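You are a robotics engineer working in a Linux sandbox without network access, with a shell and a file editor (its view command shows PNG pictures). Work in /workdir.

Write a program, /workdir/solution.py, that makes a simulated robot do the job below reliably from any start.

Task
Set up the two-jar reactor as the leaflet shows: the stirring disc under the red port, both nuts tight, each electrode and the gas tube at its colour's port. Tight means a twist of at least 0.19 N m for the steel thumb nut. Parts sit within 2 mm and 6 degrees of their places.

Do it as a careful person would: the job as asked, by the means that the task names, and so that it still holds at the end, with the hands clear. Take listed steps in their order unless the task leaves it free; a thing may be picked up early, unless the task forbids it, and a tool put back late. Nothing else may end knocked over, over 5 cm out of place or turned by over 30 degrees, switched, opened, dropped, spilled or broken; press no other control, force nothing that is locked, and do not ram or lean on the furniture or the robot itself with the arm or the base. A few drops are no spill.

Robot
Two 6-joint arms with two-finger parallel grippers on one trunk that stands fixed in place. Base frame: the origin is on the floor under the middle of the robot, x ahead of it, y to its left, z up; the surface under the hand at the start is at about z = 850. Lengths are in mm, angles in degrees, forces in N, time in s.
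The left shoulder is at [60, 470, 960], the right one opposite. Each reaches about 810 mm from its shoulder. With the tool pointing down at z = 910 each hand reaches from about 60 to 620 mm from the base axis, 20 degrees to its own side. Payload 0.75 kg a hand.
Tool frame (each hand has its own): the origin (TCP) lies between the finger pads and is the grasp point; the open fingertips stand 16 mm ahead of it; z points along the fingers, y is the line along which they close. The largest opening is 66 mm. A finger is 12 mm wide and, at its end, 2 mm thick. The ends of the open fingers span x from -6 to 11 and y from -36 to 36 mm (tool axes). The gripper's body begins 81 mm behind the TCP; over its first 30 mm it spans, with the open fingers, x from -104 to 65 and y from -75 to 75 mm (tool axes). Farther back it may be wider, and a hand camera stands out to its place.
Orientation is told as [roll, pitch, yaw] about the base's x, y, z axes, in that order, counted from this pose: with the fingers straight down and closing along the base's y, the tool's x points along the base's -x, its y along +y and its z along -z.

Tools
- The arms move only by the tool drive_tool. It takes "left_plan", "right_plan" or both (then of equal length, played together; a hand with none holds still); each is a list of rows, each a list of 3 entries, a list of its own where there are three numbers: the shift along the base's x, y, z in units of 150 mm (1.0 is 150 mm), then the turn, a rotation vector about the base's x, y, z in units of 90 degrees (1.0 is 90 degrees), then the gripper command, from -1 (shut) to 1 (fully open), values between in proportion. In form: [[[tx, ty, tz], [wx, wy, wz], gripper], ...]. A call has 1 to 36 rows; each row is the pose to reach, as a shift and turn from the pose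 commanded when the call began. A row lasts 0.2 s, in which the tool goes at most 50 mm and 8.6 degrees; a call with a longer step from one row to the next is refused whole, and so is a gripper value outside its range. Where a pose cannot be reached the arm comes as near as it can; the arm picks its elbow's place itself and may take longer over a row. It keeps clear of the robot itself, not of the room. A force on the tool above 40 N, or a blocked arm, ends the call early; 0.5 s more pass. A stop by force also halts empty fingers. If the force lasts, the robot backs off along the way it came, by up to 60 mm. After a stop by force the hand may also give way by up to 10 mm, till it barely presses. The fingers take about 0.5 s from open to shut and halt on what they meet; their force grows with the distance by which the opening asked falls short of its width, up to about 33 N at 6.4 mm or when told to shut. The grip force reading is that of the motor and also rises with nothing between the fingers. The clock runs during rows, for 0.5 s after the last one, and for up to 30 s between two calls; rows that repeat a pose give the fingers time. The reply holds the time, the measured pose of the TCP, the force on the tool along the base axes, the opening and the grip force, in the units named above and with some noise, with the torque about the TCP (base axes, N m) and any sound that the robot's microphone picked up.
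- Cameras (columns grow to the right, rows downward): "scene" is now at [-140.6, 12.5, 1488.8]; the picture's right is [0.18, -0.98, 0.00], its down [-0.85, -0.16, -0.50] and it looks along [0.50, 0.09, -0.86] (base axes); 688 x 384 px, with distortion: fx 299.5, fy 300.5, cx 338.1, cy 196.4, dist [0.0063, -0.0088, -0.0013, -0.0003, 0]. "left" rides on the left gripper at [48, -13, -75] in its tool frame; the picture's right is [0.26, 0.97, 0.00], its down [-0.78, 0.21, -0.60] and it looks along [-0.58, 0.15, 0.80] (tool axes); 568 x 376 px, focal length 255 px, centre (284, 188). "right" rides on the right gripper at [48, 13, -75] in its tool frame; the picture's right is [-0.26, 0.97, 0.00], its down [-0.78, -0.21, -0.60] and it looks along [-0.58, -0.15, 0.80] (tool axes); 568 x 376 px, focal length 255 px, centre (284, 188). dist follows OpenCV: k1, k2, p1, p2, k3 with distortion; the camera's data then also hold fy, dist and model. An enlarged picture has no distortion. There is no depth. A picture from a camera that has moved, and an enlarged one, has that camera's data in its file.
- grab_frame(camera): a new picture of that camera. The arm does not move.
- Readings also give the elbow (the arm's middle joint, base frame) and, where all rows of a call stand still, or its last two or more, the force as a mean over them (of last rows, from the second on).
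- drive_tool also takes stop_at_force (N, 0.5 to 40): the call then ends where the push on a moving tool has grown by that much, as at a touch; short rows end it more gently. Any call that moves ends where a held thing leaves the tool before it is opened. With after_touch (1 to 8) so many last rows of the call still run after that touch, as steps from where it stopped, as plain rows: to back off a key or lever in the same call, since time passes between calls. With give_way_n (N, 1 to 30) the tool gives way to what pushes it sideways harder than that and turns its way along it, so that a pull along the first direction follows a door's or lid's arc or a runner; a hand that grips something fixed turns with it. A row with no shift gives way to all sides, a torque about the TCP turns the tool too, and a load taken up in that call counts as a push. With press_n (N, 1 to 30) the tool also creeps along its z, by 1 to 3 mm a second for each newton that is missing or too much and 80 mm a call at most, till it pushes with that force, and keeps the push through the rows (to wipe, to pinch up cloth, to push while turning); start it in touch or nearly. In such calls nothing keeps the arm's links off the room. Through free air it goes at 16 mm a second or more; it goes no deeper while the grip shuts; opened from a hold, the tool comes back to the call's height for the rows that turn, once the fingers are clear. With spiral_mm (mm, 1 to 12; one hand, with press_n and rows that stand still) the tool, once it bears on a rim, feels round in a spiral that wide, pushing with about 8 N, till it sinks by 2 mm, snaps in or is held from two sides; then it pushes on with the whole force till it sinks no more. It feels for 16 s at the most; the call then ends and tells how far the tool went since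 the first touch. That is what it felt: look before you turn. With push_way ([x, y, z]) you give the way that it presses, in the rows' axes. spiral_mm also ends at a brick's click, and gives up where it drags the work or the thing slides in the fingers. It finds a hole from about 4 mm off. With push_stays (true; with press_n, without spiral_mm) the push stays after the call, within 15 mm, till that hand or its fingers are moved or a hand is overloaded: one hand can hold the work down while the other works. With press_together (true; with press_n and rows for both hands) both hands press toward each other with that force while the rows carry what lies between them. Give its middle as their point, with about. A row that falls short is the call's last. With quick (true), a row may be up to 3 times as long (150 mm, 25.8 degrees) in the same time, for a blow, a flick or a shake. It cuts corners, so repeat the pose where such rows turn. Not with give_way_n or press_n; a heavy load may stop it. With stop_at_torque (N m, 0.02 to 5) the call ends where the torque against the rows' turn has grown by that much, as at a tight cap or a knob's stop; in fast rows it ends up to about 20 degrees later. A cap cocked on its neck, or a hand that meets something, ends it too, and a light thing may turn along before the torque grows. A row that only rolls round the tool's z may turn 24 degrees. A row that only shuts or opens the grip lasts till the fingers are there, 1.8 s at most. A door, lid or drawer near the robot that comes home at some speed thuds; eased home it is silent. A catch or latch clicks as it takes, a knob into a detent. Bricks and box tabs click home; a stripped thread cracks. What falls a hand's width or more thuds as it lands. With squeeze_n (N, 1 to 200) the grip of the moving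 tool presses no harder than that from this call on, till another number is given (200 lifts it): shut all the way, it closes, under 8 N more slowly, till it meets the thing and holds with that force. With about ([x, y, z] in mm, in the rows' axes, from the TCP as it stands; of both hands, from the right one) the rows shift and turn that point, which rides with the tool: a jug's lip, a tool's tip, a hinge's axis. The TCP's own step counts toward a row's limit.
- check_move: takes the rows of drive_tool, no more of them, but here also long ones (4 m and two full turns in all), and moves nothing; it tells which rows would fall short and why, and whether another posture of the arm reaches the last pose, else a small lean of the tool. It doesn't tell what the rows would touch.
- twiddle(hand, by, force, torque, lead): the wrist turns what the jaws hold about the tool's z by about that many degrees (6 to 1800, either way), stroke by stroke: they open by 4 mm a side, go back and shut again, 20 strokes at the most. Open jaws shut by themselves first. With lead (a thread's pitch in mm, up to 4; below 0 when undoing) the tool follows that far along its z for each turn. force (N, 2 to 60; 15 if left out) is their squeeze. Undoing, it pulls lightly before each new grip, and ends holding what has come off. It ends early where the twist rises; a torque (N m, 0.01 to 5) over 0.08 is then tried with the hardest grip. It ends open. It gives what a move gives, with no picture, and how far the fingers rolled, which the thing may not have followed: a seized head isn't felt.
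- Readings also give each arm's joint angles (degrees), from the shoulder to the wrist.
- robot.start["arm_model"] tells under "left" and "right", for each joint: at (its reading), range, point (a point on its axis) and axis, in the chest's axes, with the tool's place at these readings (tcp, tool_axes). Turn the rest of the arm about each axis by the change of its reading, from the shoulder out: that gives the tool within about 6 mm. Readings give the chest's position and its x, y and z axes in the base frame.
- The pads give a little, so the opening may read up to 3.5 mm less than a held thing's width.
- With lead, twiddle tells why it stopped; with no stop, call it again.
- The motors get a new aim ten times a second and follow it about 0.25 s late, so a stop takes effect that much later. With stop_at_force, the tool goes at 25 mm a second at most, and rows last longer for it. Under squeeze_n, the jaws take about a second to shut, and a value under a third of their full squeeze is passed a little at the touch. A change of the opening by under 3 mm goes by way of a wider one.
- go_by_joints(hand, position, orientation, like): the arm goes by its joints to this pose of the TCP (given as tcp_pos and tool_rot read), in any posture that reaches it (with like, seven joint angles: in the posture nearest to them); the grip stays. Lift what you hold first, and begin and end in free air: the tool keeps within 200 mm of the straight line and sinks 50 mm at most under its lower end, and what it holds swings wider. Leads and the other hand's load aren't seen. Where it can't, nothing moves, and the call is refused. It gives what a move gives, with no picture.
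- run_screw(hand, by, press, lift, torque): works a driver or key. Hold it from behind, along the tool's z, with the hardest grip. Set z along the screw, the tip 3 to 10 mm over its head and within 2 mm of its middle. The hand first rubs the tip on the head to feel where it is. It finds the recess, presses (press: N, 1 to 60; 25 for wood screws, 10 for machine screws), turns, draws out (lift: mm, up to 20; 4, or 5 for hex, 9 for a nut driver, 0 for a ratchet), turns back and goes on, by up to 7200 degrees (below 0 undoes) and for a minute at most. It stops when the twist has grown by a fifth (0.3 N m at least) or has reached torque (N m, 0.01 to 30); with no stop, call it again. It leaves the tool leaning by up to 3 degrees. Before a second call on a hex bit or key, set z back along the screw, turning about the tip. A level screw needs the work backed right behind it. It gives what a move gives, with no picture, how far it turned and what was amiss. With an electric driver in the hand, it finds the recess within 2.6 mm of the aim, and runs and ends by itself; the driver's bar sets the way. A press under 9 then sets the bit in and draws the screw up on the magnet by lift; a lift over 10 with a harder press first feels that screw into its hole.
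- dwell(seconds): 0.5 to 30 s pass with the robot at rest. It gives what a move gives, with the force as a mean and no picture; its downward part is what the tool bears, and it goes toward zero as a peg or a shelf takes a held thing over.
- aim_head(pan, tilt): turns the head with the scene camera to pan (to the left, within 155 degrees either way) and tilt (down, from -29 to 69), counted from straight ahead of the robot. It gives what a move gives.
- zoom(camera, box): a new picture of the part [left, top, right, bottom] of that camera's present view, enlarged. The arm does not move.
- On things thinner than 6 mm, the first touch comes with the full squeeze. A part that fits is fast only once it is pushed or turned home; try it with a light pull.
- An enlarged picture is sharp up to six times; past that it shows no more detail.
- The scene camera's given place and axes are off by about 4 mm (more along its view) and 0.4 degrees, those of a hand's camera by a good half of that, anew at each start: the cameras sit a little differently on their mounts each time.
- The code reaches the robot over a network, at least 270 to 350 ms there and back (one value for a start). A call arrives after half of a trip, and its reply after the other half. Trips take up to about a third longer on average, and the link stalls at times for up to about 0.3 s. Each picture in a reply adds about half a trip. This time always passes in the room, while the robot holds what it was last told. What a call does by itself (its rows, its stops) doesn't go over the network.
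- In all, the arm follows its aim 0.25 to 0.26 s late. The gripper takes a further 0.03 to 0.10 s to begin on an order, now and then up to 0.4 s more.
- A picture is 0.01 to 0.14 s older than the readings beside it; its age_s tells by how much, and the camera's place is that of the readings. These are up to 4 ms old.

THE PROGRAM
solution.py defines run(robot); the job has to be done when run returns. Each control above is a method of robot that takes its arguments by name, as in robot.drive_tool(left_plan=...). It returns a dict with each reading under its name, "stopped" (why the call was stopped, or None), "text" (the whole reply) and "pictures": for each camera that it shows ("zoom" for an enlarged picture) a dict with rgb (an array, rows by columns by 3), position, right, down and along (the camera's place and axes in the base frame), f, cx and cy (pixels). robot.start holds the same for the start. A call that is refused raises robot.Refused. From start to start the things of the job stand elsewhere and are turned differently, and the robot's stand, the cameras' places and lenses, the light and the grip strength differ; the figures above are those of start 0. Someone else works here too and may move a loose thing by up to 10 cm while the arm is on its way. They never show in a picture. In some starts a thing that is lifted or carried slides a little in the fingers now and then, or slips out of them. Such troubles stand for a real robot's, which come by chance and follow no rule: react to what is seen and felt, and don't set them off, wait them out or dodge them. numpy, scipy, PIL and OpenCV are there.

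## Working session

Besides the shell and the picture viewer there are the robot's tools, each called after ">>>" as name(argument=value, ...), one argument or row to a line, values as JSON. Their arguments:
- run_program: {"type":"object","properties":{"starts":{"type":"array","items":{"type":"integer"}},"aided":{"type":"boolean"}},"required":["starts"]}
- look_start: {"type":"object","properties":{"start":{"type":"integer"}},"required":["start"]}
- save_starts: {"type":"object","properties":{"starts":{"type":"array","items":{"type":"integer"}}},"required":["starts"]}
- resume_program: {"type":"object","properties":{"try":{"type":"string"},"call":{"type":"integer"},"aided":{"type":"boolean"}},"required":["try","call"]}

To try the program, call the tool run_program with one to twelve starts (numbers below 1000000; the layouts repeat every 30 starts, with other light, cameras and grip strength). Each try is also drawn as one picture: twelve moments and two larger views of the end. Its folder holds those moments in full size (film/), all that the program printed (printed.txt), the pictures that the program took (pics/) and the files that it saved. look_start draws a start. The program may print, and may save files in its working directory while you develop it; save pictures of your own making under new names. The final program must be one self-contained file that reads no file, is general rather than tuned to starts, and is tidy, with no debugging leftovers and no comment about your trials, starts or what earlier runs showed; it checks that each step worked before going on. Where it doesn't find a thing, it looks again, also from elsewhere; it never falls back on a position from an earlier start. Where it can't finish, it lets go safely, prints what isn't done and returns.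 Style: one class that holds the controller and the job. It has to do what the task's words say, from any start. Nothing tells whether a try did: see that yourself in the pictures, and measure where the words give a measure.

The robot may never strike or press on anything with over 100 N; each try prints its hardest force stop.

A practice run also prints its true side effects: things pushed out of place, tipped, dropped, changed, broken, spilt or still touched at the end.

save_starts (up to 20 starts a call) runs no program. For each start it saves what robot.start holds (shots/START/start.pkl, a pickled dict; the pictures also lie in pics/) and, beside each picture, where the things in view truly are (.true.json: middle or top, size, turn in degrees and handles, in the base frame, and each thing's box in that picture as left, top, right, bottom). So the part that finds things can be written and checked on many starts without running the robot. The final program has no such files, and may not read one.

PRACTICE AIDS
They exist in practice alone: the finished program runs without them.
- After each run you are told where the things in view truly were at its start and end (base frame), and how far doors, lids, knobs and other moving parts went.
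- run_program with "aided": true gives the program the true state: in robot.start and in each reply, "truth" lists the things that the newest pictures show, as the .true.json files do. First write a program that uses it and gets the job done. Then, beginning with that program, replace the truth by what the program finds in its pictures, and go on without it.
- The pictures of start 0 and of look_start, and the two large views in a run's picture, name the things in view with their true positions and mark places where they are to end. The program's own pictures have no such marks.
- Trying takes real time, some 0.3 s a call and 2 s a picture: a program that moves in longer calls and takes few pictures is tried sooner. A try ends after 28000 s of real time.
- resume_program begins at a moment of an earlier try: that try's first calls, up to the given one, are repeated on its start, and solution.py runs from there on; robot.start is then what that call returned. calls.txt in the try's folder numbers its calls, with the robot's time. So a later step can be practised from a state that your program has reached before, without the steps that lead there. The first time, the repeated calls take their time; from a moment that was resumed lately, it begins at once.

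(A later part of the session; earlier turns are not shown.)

```bash
cd /workdir; cat src/a_geometry.py src/b_things.py
```

```text
"""Sets up the two-jar reactor.

Lengths are in mm, poses are 4 x 4 matrices. The work frame has its origin on the mat under the
middle of the stand, x away from the robot, y to the left and z up. The joint readings are off by
some degrees, so each arm is calibrated against the set-up board in every picture that it takes.
"""
from contextlib import suppress
from functools import cache
from types import SimpleNamespace as Record

import cv2
import numpy as np
from numpy.linalg import inv, norm
from scipy.spatial.transform import Rotation

cv2.setNumThreads(1)

DEG = np.pi / 180
X, Y, Z = 0, 1, 2
UP = np.array([0., 0., 1.])


# ---------------------------------------------------------------- poses

def shift(x=0., y=0., z=0.):
    """A shift; an array of x gives an array of poses."""
    T = np.zeros(np.shape(x) + (4, 4)) + np.eye(4)
    T[..., X, 3], T[..., Y, 3], T[..., Z, 3] = x, y, z
    return T


def spin(axis, angle):
    """A turn about a coordinate axis; an array of angles gives an array of poses."""
    i, j = (axis + 1) % 3, (axis + 2) % 3
    T = np.tile(np.eye(4), np.shape(angle) + (1, 1))
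    T[..., i, i] = T[..., j, j] = np.cos(angle)
    T[..., j, i] = np.sin(angle)
    T[..., i, j] = -np.sin(angle)
    return T


@cache
def compass(count):
    """That many turns about z, evenly spread."""
    return spin(Z, np.arange(count) * 2 * np.pi / count)


def framed(axes, place):
    T = shift(*place)
    T[:3, :3] = Rotation.from_matrix(axes).as_matrix()
    return T


def gap(goal, pose):
    """The shift and the rotation vector that take pose to goal."""
    turn = Rotation.from_matrix(goal[:3, :3] @ pose[:3, :3].T).as_rotvec()
    return np.r_[goal[:3, 3] - pose[:3, 3], turn]


def nudged(pose, step):
    """The pose after a shift and a turn about its own origin, both in the outer axes."""
    T = shift(*(pose[:3, 3] + step[:3]))
    T[:3, :3] = cv2.Rodrigues(np.array(step[3:], float))[0] @ pose[:3, :3]
    return T


def carry(pose, points):
    return points @ pose[..., :3, :3].swapaxes(-1, -2) + pose[..., None, :3, 3]


def point(pose, x=0., y=0., z=0.):
    return pose[..., :3, :] @ [x, y, z, 1.]


def unit(v):
    return v / (norm(v, axis=-1, keepdims=True) + 1e-12)


def lean(pose):
    """Degrees between the pose's z and the vertical."""
    return np.arccos(np.clip(pose[..., 2, 2], -1, 1)) / DEG


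def spread(shifts, degrees):
    """Covariance of a pose from its standard deviations."""
    return np.diag(np.r_[np.broadcast_to(shifts, 3), np.broadcast_to(degrees, 3) * DEG] ** 2)


def turned_spread(cov, pose):
    """A covariance told in the axes of pose, in the outer axes."""
    R = np.kron(np.eye(2), pose[:3, :3])
    return R @ cov @ R.T


# ---------------------------------------------------------------- solids

def tube(radius, low, high, bore=0., x=0., y=0.):
    return Record(kind='tube', a=np.array([x, y, low], float), b=np.array([x, y, high], float),
                  radius=radius, bore=bore, skins={})


def rod(a, b, radius):
    """A cylinder whose ends show no edge."""
    return Record(kind='rod', a=np.array(a, float), b=np.array(b, float), radius=radius, bore=0.,
                  skins={})


def ring(radius, z, x=0., y=0.):
    """A circle on a level face: a hole's rim or a colour mark."""
    return Record(kind='ring', a=np.array([x, y, z], float), radius=radius)


def block(low, high, corner=0.):
    return Record(kind='block', a=np.array(low, float), b=np.array(high, float), corner=corner,
                  normals=np.r_[np.eye(3), -np.eye(3)], bounds=np.r_[high, np.negative(low)],
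                  skins={})


def wedge(faces):
    """A convex solid given by rows (normal, bound); it only hides what lies behind it."""
    faces = np.array(faces, float)
    return Record(kind='wedge', normals=faces[:, :3], bounds=faces[:, 3])


def wire(a, b):
    return Record(kind='wire', a=np.array(a, float), b=np.array(b, float))


def body(name, solids, pose=None):
    return Record(name=name, solids=solids, pose=np.eye(4) if pose is None else pose)


def outline(solids, eye):
    """Points and tangents of the edges and silhouettes of solids, as seen from eye."""
    points, tangents = [], []

    def circle(centre, radius):
        turns = compass(int(11 * radius ** .5))
        points.append(centre + radius * turns[:, :3, X])
        tangents.append(turns[:, :3, Y])

    def line(a, b, trim=0.):
        length = norm(b - a)
        if length > 2 * trim + 1:
            count = int(3 * length ** .5)
            along = trim + (length - 2 * trim) * (np.arange(count)[:, None] + .5) / count
            points.append(a + along * (b - a) / length)
            tangents.append(np.tile((b - a) / length, (count, 1)))

    for s in solids:
        if s.kind == 'ring':
            circle(s.a, s.radius)
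        elif s.kind == 'wire':
            line(s.a, s.b)
        elif s.kind == 'block':
            for k in range(3):
                for first in (s.a, s.b):
                    for second in (s.a, s.b):
                        ends = np.array([s.a, s.b])
                        ends[:, k - 1], ends[:, k - 2] = first[k - 1], second[k - 2]
                        line(*ends, s.corner)
        elif s.kind in ('tube', 'rod'):
            if s.kind == 'tube':
                for radius in filter(None, (s.radius, s.bore)):
                    circle(s.a, radius)
                    circle(s.b, radius)
            axis = unit(s.b - s.a)
            side = eye - s.a - (eye - s.a) @ axis * axis
            c = s.radius / (norm(side) + 1e-9)
            if c < 1:
                across = np.cross(axis, unit(side)) * (1 - c * c) ** .5
                for offset in (c * unit(side) + across, c * unit(side) - across):
                    line(s.a + s.radius * offset, s.b + s.radius * offset)
    return np.vstack(points), np.vstack(tangents)


def hidden(bodies, eye, points):
    """Which points some body hides from eye."""
    covered = np.zeros(len(points), bool)
    for b in bodies:
        back = inv(b.pose)
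        start = point(back, *eye)
        rays = carry(back, points) - start
        length = norm(rays, axis=1)
        rays /= length[:, None]
        for s in b.solids:
            if s.kind in ('block', 'wedge'):
                slope = rays @ s.normals.T + 1e-9
                cross = (s.bounds - s.normals @ start) / slope
                enter = np.where(slope < 0, cross, 0).max(1)
                leave = np.where(slope > 0, cross, length[:, None]).min(1)
                covered |= np.minimum(leave, length) - np.maximum(enter, 0) > .4
            elif s.kind in ('tube', 'rod'):
                axis = unit(s.b - s.a)
                height, slope = (start - s.a) @ axis, rays @ axis + 1e-9
                ends = np.sort([-height / slope, (norm(s.b - s.a) - height) / slope], axis=0)
                enter, leave = np.maximum(ends[0], 0), np.minimum(ends[1], length)
                side, flat = start - s.a - height * axis, rays - slope[:, None] * axis
                A, B = (flat * flat).sum(1) + 1e-12, flat @ side
                radii = np.array([[s.radius - .05], [s.bore + .05]])
                root = np.sqrt(np.maximum(B * B - A * (side @ side - radii ** 2), 0))
                inside = np.minimum((root - B) / A, leave) - np.maximum((-root - B) / A, enter)
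                covered |= inside[0] - np.maximum(inside[1], 0) > .4
    return covered


def skin(solids, step):
    """Points on the surfaces of solids, about step apart."""
    def spaced(low, high):
        return np.linspace(low, high, int(np.ceil(abs(high - low) / step)) + 1)

    def surface(s):
        if s.kind == 'block':
            lines = list(map(spaced, s.a, s.b))
            faces = [lines[:k] + [[s.a[k], s.b[k]]] + lines[k + 1:] for k in range(3)]
            return [np.stack(np.meshgrid(*face), -1).reshape(-1, 3) for face in faces]
        axis = unit(s.b - s.a)
        u = unit(np.cross(axis, [1, .001, 0]))
        t = np.linspace(0, 2 * np.pi, 4 * max(2, int(1.8 * s.radius / step)), endpoint=False)
        radial = np.cos(t)[:, None] * u + np.sin(t)[:, None] * np.cross(axis, u)
        return ([s.a + h * axis + s.radius * radial for h in spaced(0, norm(s.b - s.a))]
                + [end + r * radial for end in (s.a, s.b) for r in spaced(s.bore, s.radius)])

    solids = [s for s in solids if s.kind in ('block', 'tube', 'rod')]
    for s in solids:
        if step not in s.skins:
            s.skins[step] = np.vstack(surface(s))
    return np.vstack([s.skins[step] for s in solids])


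# ---------------------------------------------------------------- the arm and its hand

SIDES = {'left': 1, 'right': -1}
AXES = (Z, Y, Y, Z, Y, Z)
LINKS = np.array([[0, 0, 0], [59.55, 0, 300], [0, 0, 300], [0, 0, 0], [0, 0, 0], [0, 0, 199.7]])
JOINT_RANGE = np.array([[-120, -95, 23, -160, 14, -165], [120, 64, 170, 160, 120, 165]]) * DEG
FRICTION_LAG = np.array([.17, .6, .33, .12, .12, .12]) * DEG
EASY_REACH = 580.
LONGEST_ROW = np.array([48, 8.2 * DEG])
DOWN = spin(Y, np.pi)
WIDEST = 66.
FINGER_TIP = 16.
PAD_MIDDLE = 3.7
FINGER_EDGE = 8.6

# An arm's errors: 6 joint offsets, 7 link shifts, the base's and the tool's turn, and a small
# remainder of the pose that holds only near the present posture.
OFFSETS, SHIFTS, BASE_TURN, TOOL_TURN, REMAINDER = (
    slice(0, 6), slice(6, 27), slice(27, 30), slice(30, 33), slice(33, 39))
ERROR_SIZES = np.r_[[3 * DEG] * 6, [10] * 3, [2.5] * 15, [3] * 3, [.4 * DEG] * 3, [.3 * DEG] * 3,
                    [.4] * 3, [.12 * DEG] * 3]


def forward(joints, errors=np.zeros(39)):
    """The tool's pose from the shoulder, and how it changes with each of the errors."""
    shifts = errors[SHIFTS].reshape(7, 3)
    frames = [nudged(np.eye(4), np.r_[shifts[0], errors[BASE_TURN]])]
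    pivots = []
    for axis, angle, link in zip(AXES, joints + errors[OFFSETS], LINKS + shifts[1:]):
        pivots.append((frames[-1][:3, axis], frames[-1][:3, 3]))
        frames.append(frames[-1] @ spin(axis, angle) @ shift(*link))
    tool = frames[-1] @ nudged(np.eye(4), np.r_[0, 0, 0, errors[TOOL_TURN]])
    pivots += [(axis, shifts[0]) for axis in np.eye(3)]
    axes, centres = np.array(pivots).swapaxes(0, 1)
    swings = np.c_[np.cross(axes, tool[:3, 3] - centres), axes].T
    slopes = np.zeros((6, 39))
    slopes[:, OFFSETS], slopes[:, BASE_TURN] = swings[:, :6], swings[:, 6:]
    slopes[:3, SHIFTS] = np.hstack([frame[:3, :3] for frame in frames])
    slopes[3:, TOOL_TURN] = tool[:3, :3]
    slopes[:, REMAINDER] = np.eye(6)
    return nudged(tool, errors[REMAINDER]), slopes


def inverse(tool):
    """Joint angles, elbow up, for tool poses told from the shoulder."""
    upper, fore = norm(LINKS[1]), norm(LINKS[2])
    bend = np.arctan2(LINKS[1, X], LINKS[1, Z])
    wrist = point(tool, z=-LINKS[5, Z])
    span = norm(wrist, axis=-1)
    waist = np.arctan2(wrist[..., Y], wrist[..., X])
    slant = np.arccos(wrist[..., Z] / span)
    spare = (upper ** 2 - fore ** 2) / span
    shoulder = slant - np.arccos(np.clip((span + spare) / (2 * upper), -1, 1)) - bend
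    forearm = slant + np.arccos(np.clip((span - spare) / (2 * fore), -1, 1))
    M = spin(Y, -forearm) @ spin(Z, -waist) @ tool
    return np.stack([waist, shoulder, forearm - shoulder, np.arctan2(M[..., 1, 2], M[..., 0, 2]),
                     lean(M) * DEG, np.arctan2(M[..., 2, 1], -M[..., 2, 0])], -1)


def camera_mount(side):
    axes = np.array([[.256, .9667, 0], [-.7756, .2054, -.5968], [-.577, .1527, .8024]])
    if side < 0:
        axes *= [[-1, 1, -1], [1, -1, 1], [1, -1, 1]]
    return framed(axes.T, (47.6, -12.66 * side, -74.8))


def finger_edges(opening):
    """The sharp edges of the fingertips, in the tool frame."""
    edges = []
    for s in (-1, 1):
        front = np.array([8.56, s * (opening / 2 - .11), 16.])
        back = np.array([-1.17, s * (opening / 2 - .11), 16.1])
        outer = front + [0, s * 2.19, 0]
        inner_way, outer_way = np.array([-.361, s * .1, -1]), np.array([.202, s * .428, -1])
        edges += [wire(front - [1.5, 0, 0], back + [1.5, 0, 0]),
                  wire(back + 2 * inner_way, back + 55 * inner_way),
                  wire(outer + 2 * outer_way, outer + 28 * outer_way)]
    return edges


def finger_covers(opening):
    """Convex covers of the fingers, a little too large."""
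    return [wedge([[0, 0, 1, 16.6], [0, 0, -1, 85], [-1, 0, .37, 7.8], [1, 0, .29, 13.9],
                   [0, -s, -.08, -opening / 2 - .7], [0, s, .47, opening / 2 + 10.4]])
            for s in (-1, 1)]


HAND_BODY = skin([block((-18, -75, -105), (18, 75, -81)), block((-33, -38, -140), (25, 38, -81)),
                  block((45, -23, -92), (65, 23, -70)), block((-104, -21, -135), (-50, 21, -86)),
                  rod((0, 0, -140), (0, 0, -235), 36)], 12)


def hand_points(opening):
    """Points on the hand in the tool frame, and the room that each of them likes to have."""
    points = []
    for back in (0, 3, 6, 9, 12, 15, 18, 21, 25, 32, 40, 50, 62, 75, 88):
        low, high = -1.2 - .37 * min(back, 60), 8.6 + .22 * back + .15 * max(back - 32, 0)
        thick = min(2.2 + .45 * back, 26)
        points += [(x, s * (opening / 2 + y), FINGER_TIP - back) for s in (-1, 1)
                   for x in np.linspace(low, min(high, 28), 5) for y in (.1 * back, thick)]
    points = np.r_[points, HAND_BODY]
    return points, np.interp(points[:, Z], [-80, FINGER_TIP], [13, 4])


def straight(start, goal):
    """The straight way between two poses, as a function from 0 to 1."""
    step = gap(goal, start)
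    return lambda t: nudged(start, t * step)


def stepped(way, pace, least=1):
    """Poses along a way, one for each row, that start and stop gently."""
    marks = [way(t) for t in np.linspace(0, 1, 9)]
    steps = np.array([gap(b, a) for a, b in zip(marks, marks[1:])])
    rows = 8 * max(norm(steps[:, :3], axis=1).max() / pace,
                   norm(steps[:, 3:], axis=1).max() / (6 * DEG))
    if rows < .02 and not least:
        return []
    speeds = np.r_[.4, np.ones(int(rows)), .4] if rows > 1 else np.ones(1)
    speeds = np.r_[.4, speeds[1:-1], 1, .4] if speeds.sum() < rows else speeds
    return [way(t) for t in np.cumsum(speeds) / speeds.sum()]


# ---------------------------------------------------------------- the things of the job

MAT_HEIGHT = 856.
TABLE = -6.
MAT = block((-87.5, -390, TABLE), (127.7, 390, 0), 12)
HOLDER_HOLES = [(102, y) for y in (-50, 0, 50)]
HOLDER_TOP, RACK_TOP = 12., 77.2
BOARD = [MAT, block((88, -70, 0), (116, 70, HOLDER_TOP), 3),
         *[ring(5.8, HOLDER_TOP, *at) for at in HOLDER_HOLES],
         block((19.7, -386, 70), (110, -144, RACK_TOP), 1)]
RACK_SHADE = [wedge([[1, 0, 0, 110], [-1, 0, 0, -21], [0, 1, 0, -144], [0, -1, 0, 386],
                     [0, 0, 1, 70], [0, 0, -1, 0]])]
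LEAFLET = [block((-1, -131, 0), (1, 291, 315))]
LEAFLET_POSE = shift(135) @ spin(Y, 32 * DEG)

WELL_Y, POST_Y, FLOOR, WELL_TOP, POST_TOP, STUD_TOP = 52., 98., 14., 26., 92., 113.4
STAND = [block((-37.4, -109.8, 2), (37.4, 109.8, FLOOR - .8), 1)] + [
    solid for s in (-1, 1) for solid in (
        tube(33.85, FLOOR - .6, WELL_TOP - .3, 28.8, y=s * WELL_Y),
        tube(5, FLOOR - .6, 87.3, y=s * POST_Y), tube(10.9, 87.3, POST_TOP, y=s * POST_Y),
        tube(2.7, POST_TOP, STUD_TOP - .7, y=s * POST_Y))]

PORTS = {'red': (-14, 59), 'green': (14, 59), 'yellow': (-14, -59), 'blue': (14, -59)}
ELECTRODES = ('green', 'red', 'yellow')
LEG_Y, LID_TOP = 39., 10.
LID = [block((-28, -110, 0), (28, 110, LID_TOP), 7)]
LID += [ring(r, LID_TOP, 0, s * y) for s in (-1, 1) for r, y in ((3.5, POST_Y), (4.5, LEG_Y))]
LID += [ring(r, LID_TOP, *at) for at in PORTS.values() for r in (5.7, 11.4)]

ELECTRODE = [tube(3, 0, 72), tube(7, 72, 90), tube(1, 90, 102)]
BRIDGE = [rod((0, -26, 113), (0, 26, 113), 4)] + [
    solid for s in (-1, 1) for solid in (
        tube(4, 0, 62, y=s * LEG_Y), tube(7, 62, 68, y=s * LEG_Y),
        rod((0, s * LEG_Y, 68), (0, s * LEG_Y, 100), 4))]
JAR_BORE = 25.
SHAPES = {
    'jar': [tube(28, .5, 70), ring(JAR_BORE, 70)],
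    'disc': [tube(10, 3, 7)],
    'collar': [rod((0, 0, 0), (0, 0, 7.2), 24.5), tube(29, 7.2, 15, 21)],
    'lid': LID,
    'nut': [rod((0, 0, 0), (0, 0, 4.5), 6), tube(12.65, 4.5, 13), ring(3.3, 13)],
    'bushing': [tube(5.3, 0, 9), tube(8, 9, 18), ring(3.2, 18)],
    'red': ELECTRODE, 'green': ELECTRODE, 'yellow': ELECTRODE,
    'blue': [tube(3, 0, 61), tube(5.2, 61, 70), tube(8, 70, 90), tube(2, 90, 104)],
    'bridge': BRIDGE,
}

# How each part is gripped: its width there, how low on it the fingertips may reach, how far
# behind the tips its middle lies, and how far the tool may lean from the part's axis.
GRIPS = {name: Record(width=w, floor=f, depth=d, lean=l) for names, (w, f, d, l) in {
    ('jar',): (57, 44, 14, 50), ('disc',): (20, 5.5, 2.5, 50), ('collar',): (58, 8, 4, 50),
    ('lid',): (56, 1.5, 5, 40), ('nut',): (26, 3.5, 5.5, 65), ('bushing',): (16, 10.2, 5, 70),
    ('red', 'green', 'yellow'): (14, 74, 8, 70), ('blue',): (16, 73, 8, 70),
    ('bridge',): (8, 105, 8, 50)}.items() for name in names}
LONG_PARTS = ('lid', 'bridge')


def looks(mark, hint, match, colour=None, reach=3, lying=None):
    """How a part is known: a point of it that has to show within reach of a colour, the shares of
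    its outline that have to lie on edges from afar and from near, and how high that point is when
    the part lies on its side.
    """
    return Record(mark=np.array(mark, float), hint=hint, match=match, colour=colour, reach=reach,
                  lying=lying)


LOOKS = {
    'lid': looks((*PORTS['red'], LID_TOP), .4, .6, 'red', 8),
    **{colour: looks((0, 0, 84), .05, .45, colour, lying=7) for colour in PORTS},
    'bridge': looks((0, 0, 113), .05, .4, 'straw', lying=5),
    'collar': looks((0, 0, 15), .3, .5, 'orange', 25),
    'jar': looks((0, 0, 35), .25, .45, lying=28),
    'nut': looks((0, 0, 13), .45, .65),
    'disc': looks((0, 0, 7), .45, .52, 'white'),
    'bushing': looks((0, 0, 12), .25, .58, 'black', 4, lying=8),
}

# Ranges of hue, saturation and value.
COLOURS = {
    'red': [((170, 110, 40), (180, 255, 255)), ((0, 110, 40), (6, 255, 255))],
    'orange': [((4, 130, 60), (17, 255, 255))], 'yellow': [((16, 130, 60), (32, 255, 255))],
    'straw': [((16, 50, 60), (34, 190, 255))], 'green': [((55, 90, 30), (90, 255, 255))],
    'blue': [((104, 130, 40), (122, 255, 255))], 'white': [((0, 0, 90), (180, 70, 255))],
    'black': [((0, 0, 0), (180, 255, 75))],
}
RACK_SLOTS = [(95, y) for y in (-175, -235, -295, -355)]
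SLOTS = {**{colour: [(*at, 7 if colour == 'blue' else 5) for at in RACK_SLOTS] for colour in PORTS},
         'bridge': [(37, -265, 15)], 'bushing': [(*at, 3) for at in HOLDER_HOLES]}
LOOK_ALIKES = {'nut': 'disc', 'disc': 'nut'}
HOVER = 14.
NUT_DROP, NUT_OPENING, PITCH, TIGHT = 6.3, 44., 1., .25
SECOND_MOUTH = {'jar': 8., 'blue': 9.}
PECKS = [(0, 0)] * 2 + [(r * np.cos(a * DEG), r * np.sin(a * DEG)) for r, angles in (
    (1.4, (0, 180, 60, 240, 120, 300)), (2.7, (0, 180, 90, 270, 45, 225, 135, 315))) for a in angles]
LID_CLEAR_X = -64.
AWKWARD = 25.
ATTEMPTS = 5
SPARE_SPOTS = [(-64, y) for y in range(-120, 121, 40)] + [
    (x, y) for x in (-60, 0, 60) for y in (180, 250, 320)]


def place(name, seat, depth, tilt=90):
    """A step of the leaflet: a part, its pose on the stand, how far it sinks into it, and the
    tool's tilt up to which the hand's camera sees enough of the part.
    """
    return Record(name=name, seat=seat, depth=depth, tilt=tilt, cost=0)


LID_SEAT = shift(z=POST_TOP)
STEPS = [
    *[place('jar', shift(0, s * WELL_Y, FLOOR), WELL_TOP - FLOOR) for s in (-1, 1)],
    place('disc', shift(0, WELL_Y, FLOOR + 4), 66),
    *[place('collar', shift(0, s * WELL_Y, POST_TOP - 15), 7) for s in (-1, 1)],
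    place('lid', LID_SEAT, STUD_TOP - POST_TOP),
    *[place('nut', LID_SEAT @ shift(0, s * POST_Y, LID_TOP + NUT_DROP),
            STUD_TOP - POST_TOP - LID_TOP - NUT_DROP) for s in (1, -1)],
    *[place('bushing', LID_SEAT @ shift(*PORTS[colour], LID_TOP - 9), 9) for colour in ELECTRODES],
    *[place(colour, LID_SEAT @ shift(*PORTS[colour], LID_TOP + 9 - 72), 72, 30)
      for colour in ELECTRODES],
    place('blue', LID_SEAT @ shift(*PORTS['blue'], LID_TOP - 70), 70),
    place('bridge', LID_SEAT @ shift(z=LID_TOP - 62), 62)]


def mouth_marks(name):
    """Points round the openings that a part goes into, from the middle between them."""
    apart = {'lid': POST_Y, 'bridge': LEG_Y}.get(name, 0)
    radius = 29 if name in ('jar', 'disc', 'collar') else 9
    circle = point(compass(8), radius)
    return np.r_[circle + [0, apart, 0], circle - [0, apart, 0]]


def part(name, pose):
    return body(name, SHAPES[name], pose)


def extent(thing):
    """Points on a thing, in the work frame."""
    return carry(thing.pose, skin(thing.solids, 8))


def middle(thing):
    points = extent(thing)
    return (points.min(0) + points.max(0)) / 2


def top_of(thing):
    """A point in the middle of a thing, a little under its top."""
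    return np.r_[middle(thing)[:2], extent(thing)[:, Z].max() - 8]


def stands_in_hole(thing):
    return thing.name in (*PORTS, 'bridge') and lean(thing.pose) < 45


def rise(thing):
    """How far a thing has to be lifted to be free of what it stands in."""
    foot = thing.pose[Z, 3]
    rim = RACK_TOP if foot < 20 else POST_TOP + LID_TOP + 9
    return rim + 10 - foot if stands_in_hole(thing) else 30


def overhang(thing, tool):
    """How far the tool has to rise for its fingertips to be level with the thing's top."""
    tips = carry(tool, hand_points(GRIPS[thing.name].width)[0])[:, Z].min()
    return max(extent(thing)[:, Z].max() - tips, 0)


def fits(name, opening):
    """Whether fingers that were told to shut and read this opening hold such a part."""
    return GRIPS[name].width - 5 < opening < GRIPS[name].width + 2.5


def grasp(name, floor, tilt, sway):
    """The tool's pose on a part, with the fingertips down to floor: the line along which they
    close slopes by sway, and the tool leans about that line by tilt.
    """
    depth = min(GRIPS[name].depth, 4.5) if abs(tilt) > 58 * DEG else GRIPS[name].depth
    height = floor + depth * np.cos(tilt) + 4.9 * abs(np.sin(tilt))
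    across = spin(Z, np.pi / 2 * (name in LONG_PARTS))
    return (shift(z=height) @ across @ spin(X, sway) @ spin(Y, -tilt) @ DOWN
            @ shift(-1 if name == 'nut' else -PAD_MIDDLE, 0, depth - FINGER_TIP))


def holds(name, tight):
    """The grasps on a part, the most upright first; in a tight spot, by its very top and aslant."""
    g, top = GRIPS[name], skin(SHAPES[name], 8)[:, Z].max()
    options = []
    for sway in range(-24, 25, 4) if tight else (0,):
        floor = top - 4.3 - g.width / 2 * abs(np.sin(sway * DEG)) if tight else g.floor
        options += [Record(pose=turn @ grasp(name, floor, tilt * DEG, sway * DEG), tilt=tilt,
                           sway=sway, cost=(tilt / 15) ** 2 + abs(sway) / 2 + 5 * tight)
                    for tilt in range(-g.lean, g.lean + 1, 5)
                    for turn in compass(2 if name == 'lid' else 1)]
    return sorted(options, key=lambda hold: hold.cost)


# ---------------------------------------------------------------- room to move

CELL, CORNER, CELLS = 1.5, np.array([-450., -780.]), (600, 1040)
MARGINS = np.array([0, 1.5, 3, 4.5, 6, 9, 12, 15, 21])


def cells_of(points):
    """The height map's cells under points, counted row by row."""
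    row, column = (np.clip((points[..., k] - CORNER[k]) / CELL, 0, CELLS[k] - 1).astype(int)
                   for k in (X, Y))
    return row * CELLS[Y] + column


def piled(heights, bodies):
    """A height map with the bodies added."""
    heights = heights.copy()
    for b in bodies:
        points = carry(b.pose, skin(b.solids, 1.2))
        np.maximum.at(heights.ravel(), cells_of(points), points[:, Z].astype(np.float32))
    return heights


def widened(heights):
    """The height map grown sideways by each of the margins."""
    layers = [heights]
    for count, step in enumerate(np.diff(MARGINS / CELL).round().astype(int)):
        form = cv2.MORPH_RECT if count == 1 else cv2.MORPH_ELLIPSE
        layers.append(cv2.dilate(layers[-1], cv2.getStructuringElement(form, (2 * step + 1,) * 2)))
    return [layer.ravel() for layer in layers]


def clearance(terrain, points, below=0.):
    """How far each point, lowered by below, is from the terrain sideways; -1 inside it."""
    cells, heights = cells_of(points), points[..., Z] - below
    near = terrain[-1][cells] >= heights
    cells, heights = cells[near], heights[near]
    room = np.full(near.shape, MARGINS[-1])
    room[near] = np.r_[-1, MARGINS][sum(layer[cells] < heights for layer in terrain)]
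    return room
```

```bash
cd /workdir; cat src/c_vision.py
```

```text
# ---------------------------------------------------------------- fitting outlines to pictures

DIRECTIONS = compass(8)[:, :2, X].astype(np.float32)


def view_of(picture, pose):
    """A picture with its lens, its camera's pose and what hides things in it."""
    return Record(rgb=picture['rgb'], focal=picture['f'], pose=pose, covers=[], maps={},
                  centre=np.array([picture['cx'], picture['cy']]))


def told_pose(picture):
    return framed(np.c_[picture['right'], picture['down'], picture['along']], picture['position'])


def project(view, points):
    axes = view.pose[:3, :3].T
    local = axes @ points.reshape(-1, 3).T - axes @ view.pose[:3, 3:]
    pixels = view.focal * local[:2] / np.maximum(local[2], 1) + view.centre[:, None]
    return pixels.T.reshape(points.shape[:-1] + (2,))


def in_frame(view, pixels, border=3):
    return ((pixels > border) & (pixels < np.array(view.rgb.shape[1::-1]) - border)).all(-1)


def edge_field(rgb, blur):
    """Squared colour gradient as a vector of twice its angle, so that its sign doesn't count."""
    smooth = cv2.GaussianBlur(np.sqrt(rgb.astype(np.float32) + 8), (0, 0), blur)
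    gx, gy = (cv2.Scharr(smooth, cv2.CV_32F, k, 1 - k, scale=1 / 32) for k in (1, 0))
    add = np.ones((1, 3), np.float32)
    return np.dstack([cv2.transform(gx * gx - gy * gy, add), cv2.transform(2 * gx * gy, add)])


def edges(view, blur):
    """The view's edge field in units of its grain."""
    if blur not in view.maps:
        field = edge_field(view.rgb, blur)
        view.maps[blur] = field / (6 * np.median(norm(field[::3, ::3], axis=2)) + 1e-4 / blur ** 2)
    return view.maps[blur]


def softened(field):
    """An edge field in which all clear edges count alike."""
    return field / (np.hypot(field[..., :1], field[..., 1:]) + 2)


def doubled(normals):
    x, y = normals[..., 0], normals[..., 1]
    return np.stack([x * x - y * y, 2 * x * y], -1)


def sample(image, pixels, method=cv2.INTER_LINEAR):
    pixels = pixels.astype(np.float32)
    return cv2.remap(image, pixels[..., 0], pixels[..., 1], method)


def posed_outline(bodies, eye):
    points, tangents = [], []
    for b in bodies:
        p, t = outline(b.solids, point(inv(b.pose), *eye))
        points.append(carry(b.pose, p))
        tangents.append(t @ b.pose[:3, :3].T)
    return np.vstack(points), np.vstack(tangents)


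def contour(view, bodies, others=()):
    """Points and tangents of the bodies' outlines that show in the view."""
    eye = view.pose[:3, 3]
    points, tangents = posed_outline(bodies, eye)
    shown = in_frame(view, project(view, points))
    shown[shown] = ~hidden([*bodies, *others, *view.covers], eye, points[shown])
    return points[shown], tangents[shown]


def pixel_normals(view, points, tangents):
    pixels = project(view, points)
    along = unit(project(view, points + .01 * tangents) - pixels)
    return pixels, along[..., ::-1] * [-1, 1]


def edge_peaks(view, pixels, normals, reach, blur):
    """Offsets and strengths of the edges that cross the normals within reach."""
    steps = np.arange(-reach, reach + .1, .5)
    field = sample(edges(view, blur), pixels[:, None] + steps[:, None] * normals[:, None],
                   cv2.INTER_CUBIC)
    across = (field * doubled(normals)[:, None]).sum(2)
    before, at, after = across[:, :-2], across[:, 1:-1], across[:, 2:]
    peak = (at > before) & (at >= after) & (at > .75 * norm(field[:, 1:-1], axis=2))
    offset = steps[1:-1] + .25 * (before - after) / np.minimum(before - 2 * at + after, -1e-9)
    at = np.where(peak, at, 0)
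    return np.where(peak, offset, 0), at / (at + 1.5) * (1 + .15 * np.log1p(at ** .5))


def edges_within(view, reach):
    """For each of 8 directions, the clearest edge across it within reach pixels."""
    if ('within', reach) not in view.maps:
        field = softened(edges(view, 1.))
        planes = np.maximum(DIRECTIONS @ field.reshape(-1, 2).T, 0).reshape(8, *field.shape[:2])
        form = cv2.getStructuringElement(cv2.MORPH_ELLIPSE, (2 * reach + 1,) * 2)
        planes = np.array([cv2.dilate(plane ** 2, form) for plane in planes])
        planes -= .4 * planes.mean(0)
        planes[:, [0, -1]] = planes[:, :, [0, -1]] = planes.mean()
        view.maps['within', reach] = planes
    return view.maps['within', reach]


def pixel_slopes(view, points, normals, pivot):
    """How far each pixel moves along its normal when the points shift and turn about pivot."""
    local = (points - view.pose[:3, 3]) @ view.pose[:3, :3]
    ray = np.c_[normals, -(normals * local[:, :2]).sum(1) / local[:, 2]] * view.focal / local[:, 2:]
    ray = ray @ view.pose[:3, :3].T
    return np.c_[ray, np.cross(points - pivot, ray)]


def motion(step, pivot):
    return nudged(shift(*pivot), step) @ shift(*-pivot)


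def moved(bodies, T):
    return [body(b.name, b.solids, T @ b.pose) for b in bodies]


def leaders(points, apart, most):
    """The indices of the first few points that keep apart from each other."""
    rest, chosen = np.arange(len(points)), []
    while len(rest) and len(chosen) < most:
        chosen.append(rest[0])
        rest = rest[norm(points[rest] - points[rest[0]], axis=1) > apart]
    return chosen


def rough_steps(view, bodies, pivot, cov, others=()):
    """Searches the view for the bodies as far as cov allows, with ever narrower tolerance."""
    points, tangents = contour(view, bodies, others)
    if len(points) < 8:
        return np.zeros((1, 6))
    dice = np.random.default_rng(0)
    keep = dice.permutation(len(points))[:250]
    points, normals = points[keep], pixel_normals(view, points[keep], tangents[keep])[1]
    direction = (doubled(normals) @ DIRECTIONS.T).argmax(1)
    root = np.linalg.cholesky(cov)
    slopes = pixel_slopes(view, points, normals, pivot) @ root / len(points) ** .5
    sizes, ways = np.linalg.svd(slopes, full_matrices=False)[1:]
    best, scatter = np.zeros((1, 6)), np.full(6, 1.2)
    for reach in (9, 6, 4, 3, 2, 1):
        if reach > max(sizes[0], 1):
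            continue
        count = int(min(60 * len(best) ** .5 * np.maximum(2 * scatter * sizes / reach, 1).prod(), 5000))
        tries = np.r_[best, np.resize(best, (count, 6)) + scatter * dice.normal(size=(count, 6))]
        steps = tries @ ways @ root.T
        turns = Rotation.from_rotvec(steps[:, 3:]).as_matrix()
        pixels = project(view, (points - pivot) @ turns.swapaxes(1, 2) + steps[:, None, :3] + pivot)
        u, v = (np.clip(pixels[..., k] + .5, 0, view.rgb.shape[1 - k] - 1).astype(int) for k in (0, 1))
        score = edges_within(view, reach)[direction, v, u].mean(1) - .002 * (tries ** 2).sum(1)
        tries = tries[np.argsort(-score)]
        best = np.r_[tries[leaders(tries * sizes, 3, 6)], tries[:5 * reach]]
        scatter = np.minimum(.4 * reach / sizes, .6)
    return best[leaders(best * sizes, 3, 5)] @ ways @ root.T


FINE = ((4, 1.), (2.5, 1.), (1.5, .7))
COARSE = ((5, 1.2),) + FINE


def fit(views, bodies, pivot, cov, others=(), step=np.zeros(6), rounds=FINE):
    """The rigid step about pivot that lays the bodies' outlines on the views' edges.

    cov tells how far off the bodies may be. The result holds the step, its covariance, the share
    of the outline that lies on an edge, and the number of outline points in view.
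    """
    prior = inv(cov)
    for reach, blur in rounds:
        T = motion(step, pivot)
        found = []
        for view in views:
            points, tangents = contour(view, moved(bodies, T), others)
            if len(points):
                pixels, normals = pixel_normals(view, points, tangents)
                found.append((view, carry(inv(T), points), pixels, normals,
                              *edge_peaks(view, pixels, normals, reach + 1, blur)))
        for width in reach * np.array([.7, .5, .35]):
            T = motion(step, pivot)
            weight, pull, matched, count = prior.copy(), -prior @ step, 0., 0
            for view, points, pixels, normals, offsets, strengths in found:
                points = carry(T, points)
                misses = offsets - ((project(view, points) - pixels) * normals).sum(1)[:, None]
                trust = strengths / (1 + (misses / width) ** 2) ** 2
                pick = np.arange(len(points)), trust.argmax(1)
                slopes = pixel_slopes(view, points, normals, pivot + step[:3])
                weighted = slopes.T * trust[pick] / (4 * width) ** 2
                weight += weighted @ slopes
                pull += weighted @ misses[pick]
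                near = abs(misses[pick]) < max(1, view.focal / 700)
                matched += np.minimum(strengths[pick], 1) @ near
                count += len(points)
            step = step + np.linalg.solve(weight, pull)
    return Record(step=step, cov=inv(weight), score=matched / max(count, 1), count=count)


def search(views, bodies, pivot, cov, others=()):
    """Like fit, for bodies that may be many pixels off in the first view."""
    options = []
    for step in rough_steps(views[0], bodies, pivot, cov, others):
        options.append(fit(views, bodies, pivot, cov, others, step, COARSE))
        if options[-1].score > .68:
            break
    return max(options, key=lambda found: found.score - .004 * found.step @ inv(cov) @ found.step)


def votes(view, bodies, spots, tile, shades=(), most=60):
    """The share of the bodies' outline that lies on edges when they are shifted to each spot."""
    if 'soft' not in view.maps:
        view.maps['soft'] = softened(edges(view, 1.))
    shares = np.zeros(len(spots))
    tiles = spots[:, :2] // tile @ [1, 1000]
    for here in (tiles == k for k in np.unique(tiles)):
        centre = spots[here].mean(0)
        eye = view.pose[:3, 3] - centre
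        points, tangents = posed_outline(bodies, eye)
        shown = np.flatnonzero(~hidden([*bodies, *shades], eye, points))
        shown = shown[np.linspace(0, len(shown) - 1, min(most, len(shown))).astype(int)]
        normals = doubled(pixel_normals(view, points[shown] + centre, tangents[shown])[1])
        pixels = project(view, points[shown] + spots[here, None])
        shares[here] = np.einsum('ijk,jk->i', sample(view.maps['soft'], pixels), normals) / len(shown)
    return shares


def board_place(view, bodies, shades):
    """Where the work frame's origin lies in the base frame, by a view of the scene camera."""
    spots = np.stack(np.meshgrid(np.arange(150, 620, 5.), np.arange(-300, 400, 5.), MAT_HEIGHT),
                     -1).reshape(-1, 3)
    origin = spots[votes(view, bodies, spots, 120, shades, 500).argmax()]
    T = shift(*origin)
    found = fit([view], moved(bodies, T), origin, spread((5, 5, 3), .4), moved(shades, T))
    return origin + found.step[:3], found.score


# ---------------------------------------------------------------- finding the loose parts

def grid(xs, ys, step, height=0.):
    x, y = np.meshgrid(np.arange(*xs, step), np.arange(*ys, step))
    return np.c_[x.ravel(), y.ravel(), np.full(x.size, height)]


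def past_mat(spots):
    """How far spots lie outside the mat, and the way out across its nearest edge."""
    over = spots @ MAT.normals[[0, 1, 3, 4]].T - MAT.bounds[[0, 1, 3, 4]]
    return over.max(-1), MAT.normals[[0, 1, 3, 4]][over.argmax(-1)]


def free_ground(terrain, step, room):
    """Spots on the mat and on the table around it with that much room about them."""
    spots = grid((-110, 300), (-520, 600), step)
    spots[:, Z] = np.where(past_mat(spots)[0] < 0, 0, TABLE)
    return spots[clearance(terrain, spots * [1, 1, 0] + 2 * UP) >= min(room, MARGINS[-1])]


def in_sight(view, points, things):
    """Which points the view shows from near enough and steeply enough."""
    eye = view.pose[:3, 3]
    distance = norm(eye - points, axis=1)
    shown = (in_frame(view, project(view, points), 8) & (distance < 420)
             & (eye[Z] - points[:, Z] > .55 * distance))
    shown[shown] = ~hidden([*things, *view.covers], eye, points[shown])
    return shown


def near_colour(view, points, colour, reach):
    """Which points show within reach of a patch of that colour."""
    hsv = cv2.cvtColor(view.rgb, cv2.COLOR_RGB2HSV)
    mask = sum(cv2.inRange(hsv, low, high) for low, high in COLOURS[colour])
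    mask = cv2.morphologyEx(mask, cv2.MORPH_OPEN, np.ones((2, 2), np.uint8))
    apart = cv2.distanceTransform((mask == 0).astype(np.uint8), cv2.DIST_L2, 3)
    u, v = np.clip(project(view, points).round().astype(int), 0, np.array(mask.shape[::-1]) - 1).T
    return apart[v, u] < reach * view.focal / norm(points - view.pose[:3, 3], axis=1) + 1


def resting_poses(name, fallen):
    """The ways in which a part may stand or lie with its mark over the origin."""
    look = LOOKS[name]
    headings = compass(18 if name in ('jar', 'bushing') else 90)
    if fallen:
        return headings @ shift(z=look.lying) @ spin(Y, np.pi / 2) @ shift(*-look.mark)
    return headings @ shift(*-look.mark[:2]) if name == 'lid' else np.eye(4)[None]


def hints(view, name, spots, poses, things):
    """The places and poses at which the view may show a part, the likeliest first."""
    look = LOOKS[name]
    marks = spots + point(poses[0], *look.mark)
    likely = in_sight(view, marks, [])
    if look.colour:
        likely[likely] = near_colour(view, marks[likely], look.colour, look.reach)
    spots, marks = spots[likely], marks[likely]
    shares = np.array([votes(view, [part(name, pose)], spots, 80) for pose in poses])
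    best = shares.max(0)
    order = np.argsort(-best)[:(best > look.hint).sum()]
    order = order[in_sight(view, marks[order], things)]
    found = []
    for k in order[leaders(spots[order], .7 * GRIPS[name].width, 4)]:
        found.append(part(name, shift(*spots[k]) @ poses[shares[:, k].argmax()]))
        found[-1].share = best[k]
    return found


def leanings(thing):
    """The poses that a thing may have at its place: lying any way round, or leaning off the mat."""
    if thing.name == 'bushing' and lean(thing.pose) > 45:
        centre = shift(*middle(thing))
        return centre @ compass(16) @ inv(centre) @ thing.pose
    foot = skin(thing.solids[:1], 8)[:, X].max()
    spot = thing.pose[:3, 3]
    over, outward = past_mat(spot)
    if thing.name not in ('jar', 'collar', 'disc') or not -8 < over < foot + 3:
        return [thing.pose]
    over = np.clip(over, 0, foot)
    slope = -TABLE / (foot + over)
    tipped = np.r_[0, 0, -slope * over, slope * np.cross(UP, outward)]
    flat = shift(*spot[:2])
    return flat, shift(z=TABLE) @ flat, nudged(flat, tipped)


def matched(view, thing, others, doubt):
    """The best fit of a resting thing to a close view, no farther off than about doubt."""
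    options = []
    for guess in (part(thing.name, pose) for pose in leanings(thing)):
        centre = middle(guess)
        tipped = 2 < lean(guess.pose) < 45
        cov = spread((doubt, doubt, 1.2 if tipped else .6), (5, 5, 2) if tipped else (.6, .6, 6))
        found = search([view], [guess], centre, cov, others)
        found.pose = motion(found.step, centre) @ guess.pose
        options.append(found)
    return max(options, key=lambda found: found.score)


def confirms(name, found):
    """Whether a fit shows that a part is where it is expected."""
    return found.count > 25 and found.score > min(LOOKS[name].match, .42)


def convincing(view, name, found, others):
    """Whether a fit shows a part where none was known."""
    look = LOOKS[name]
    mark = carry(found.pose, look.mark[None])
    if found.count <= 25 or found.score <= look.match:
        return False
    if look.colour and not near_colour(view, mark, look.colour, look.reach)[0]:
        return False
    return (name not in LOOK_ALIKES
            or matched(view, part(LOOK_ALIKES[name], found.pose), others, 3).score < found.score)
```

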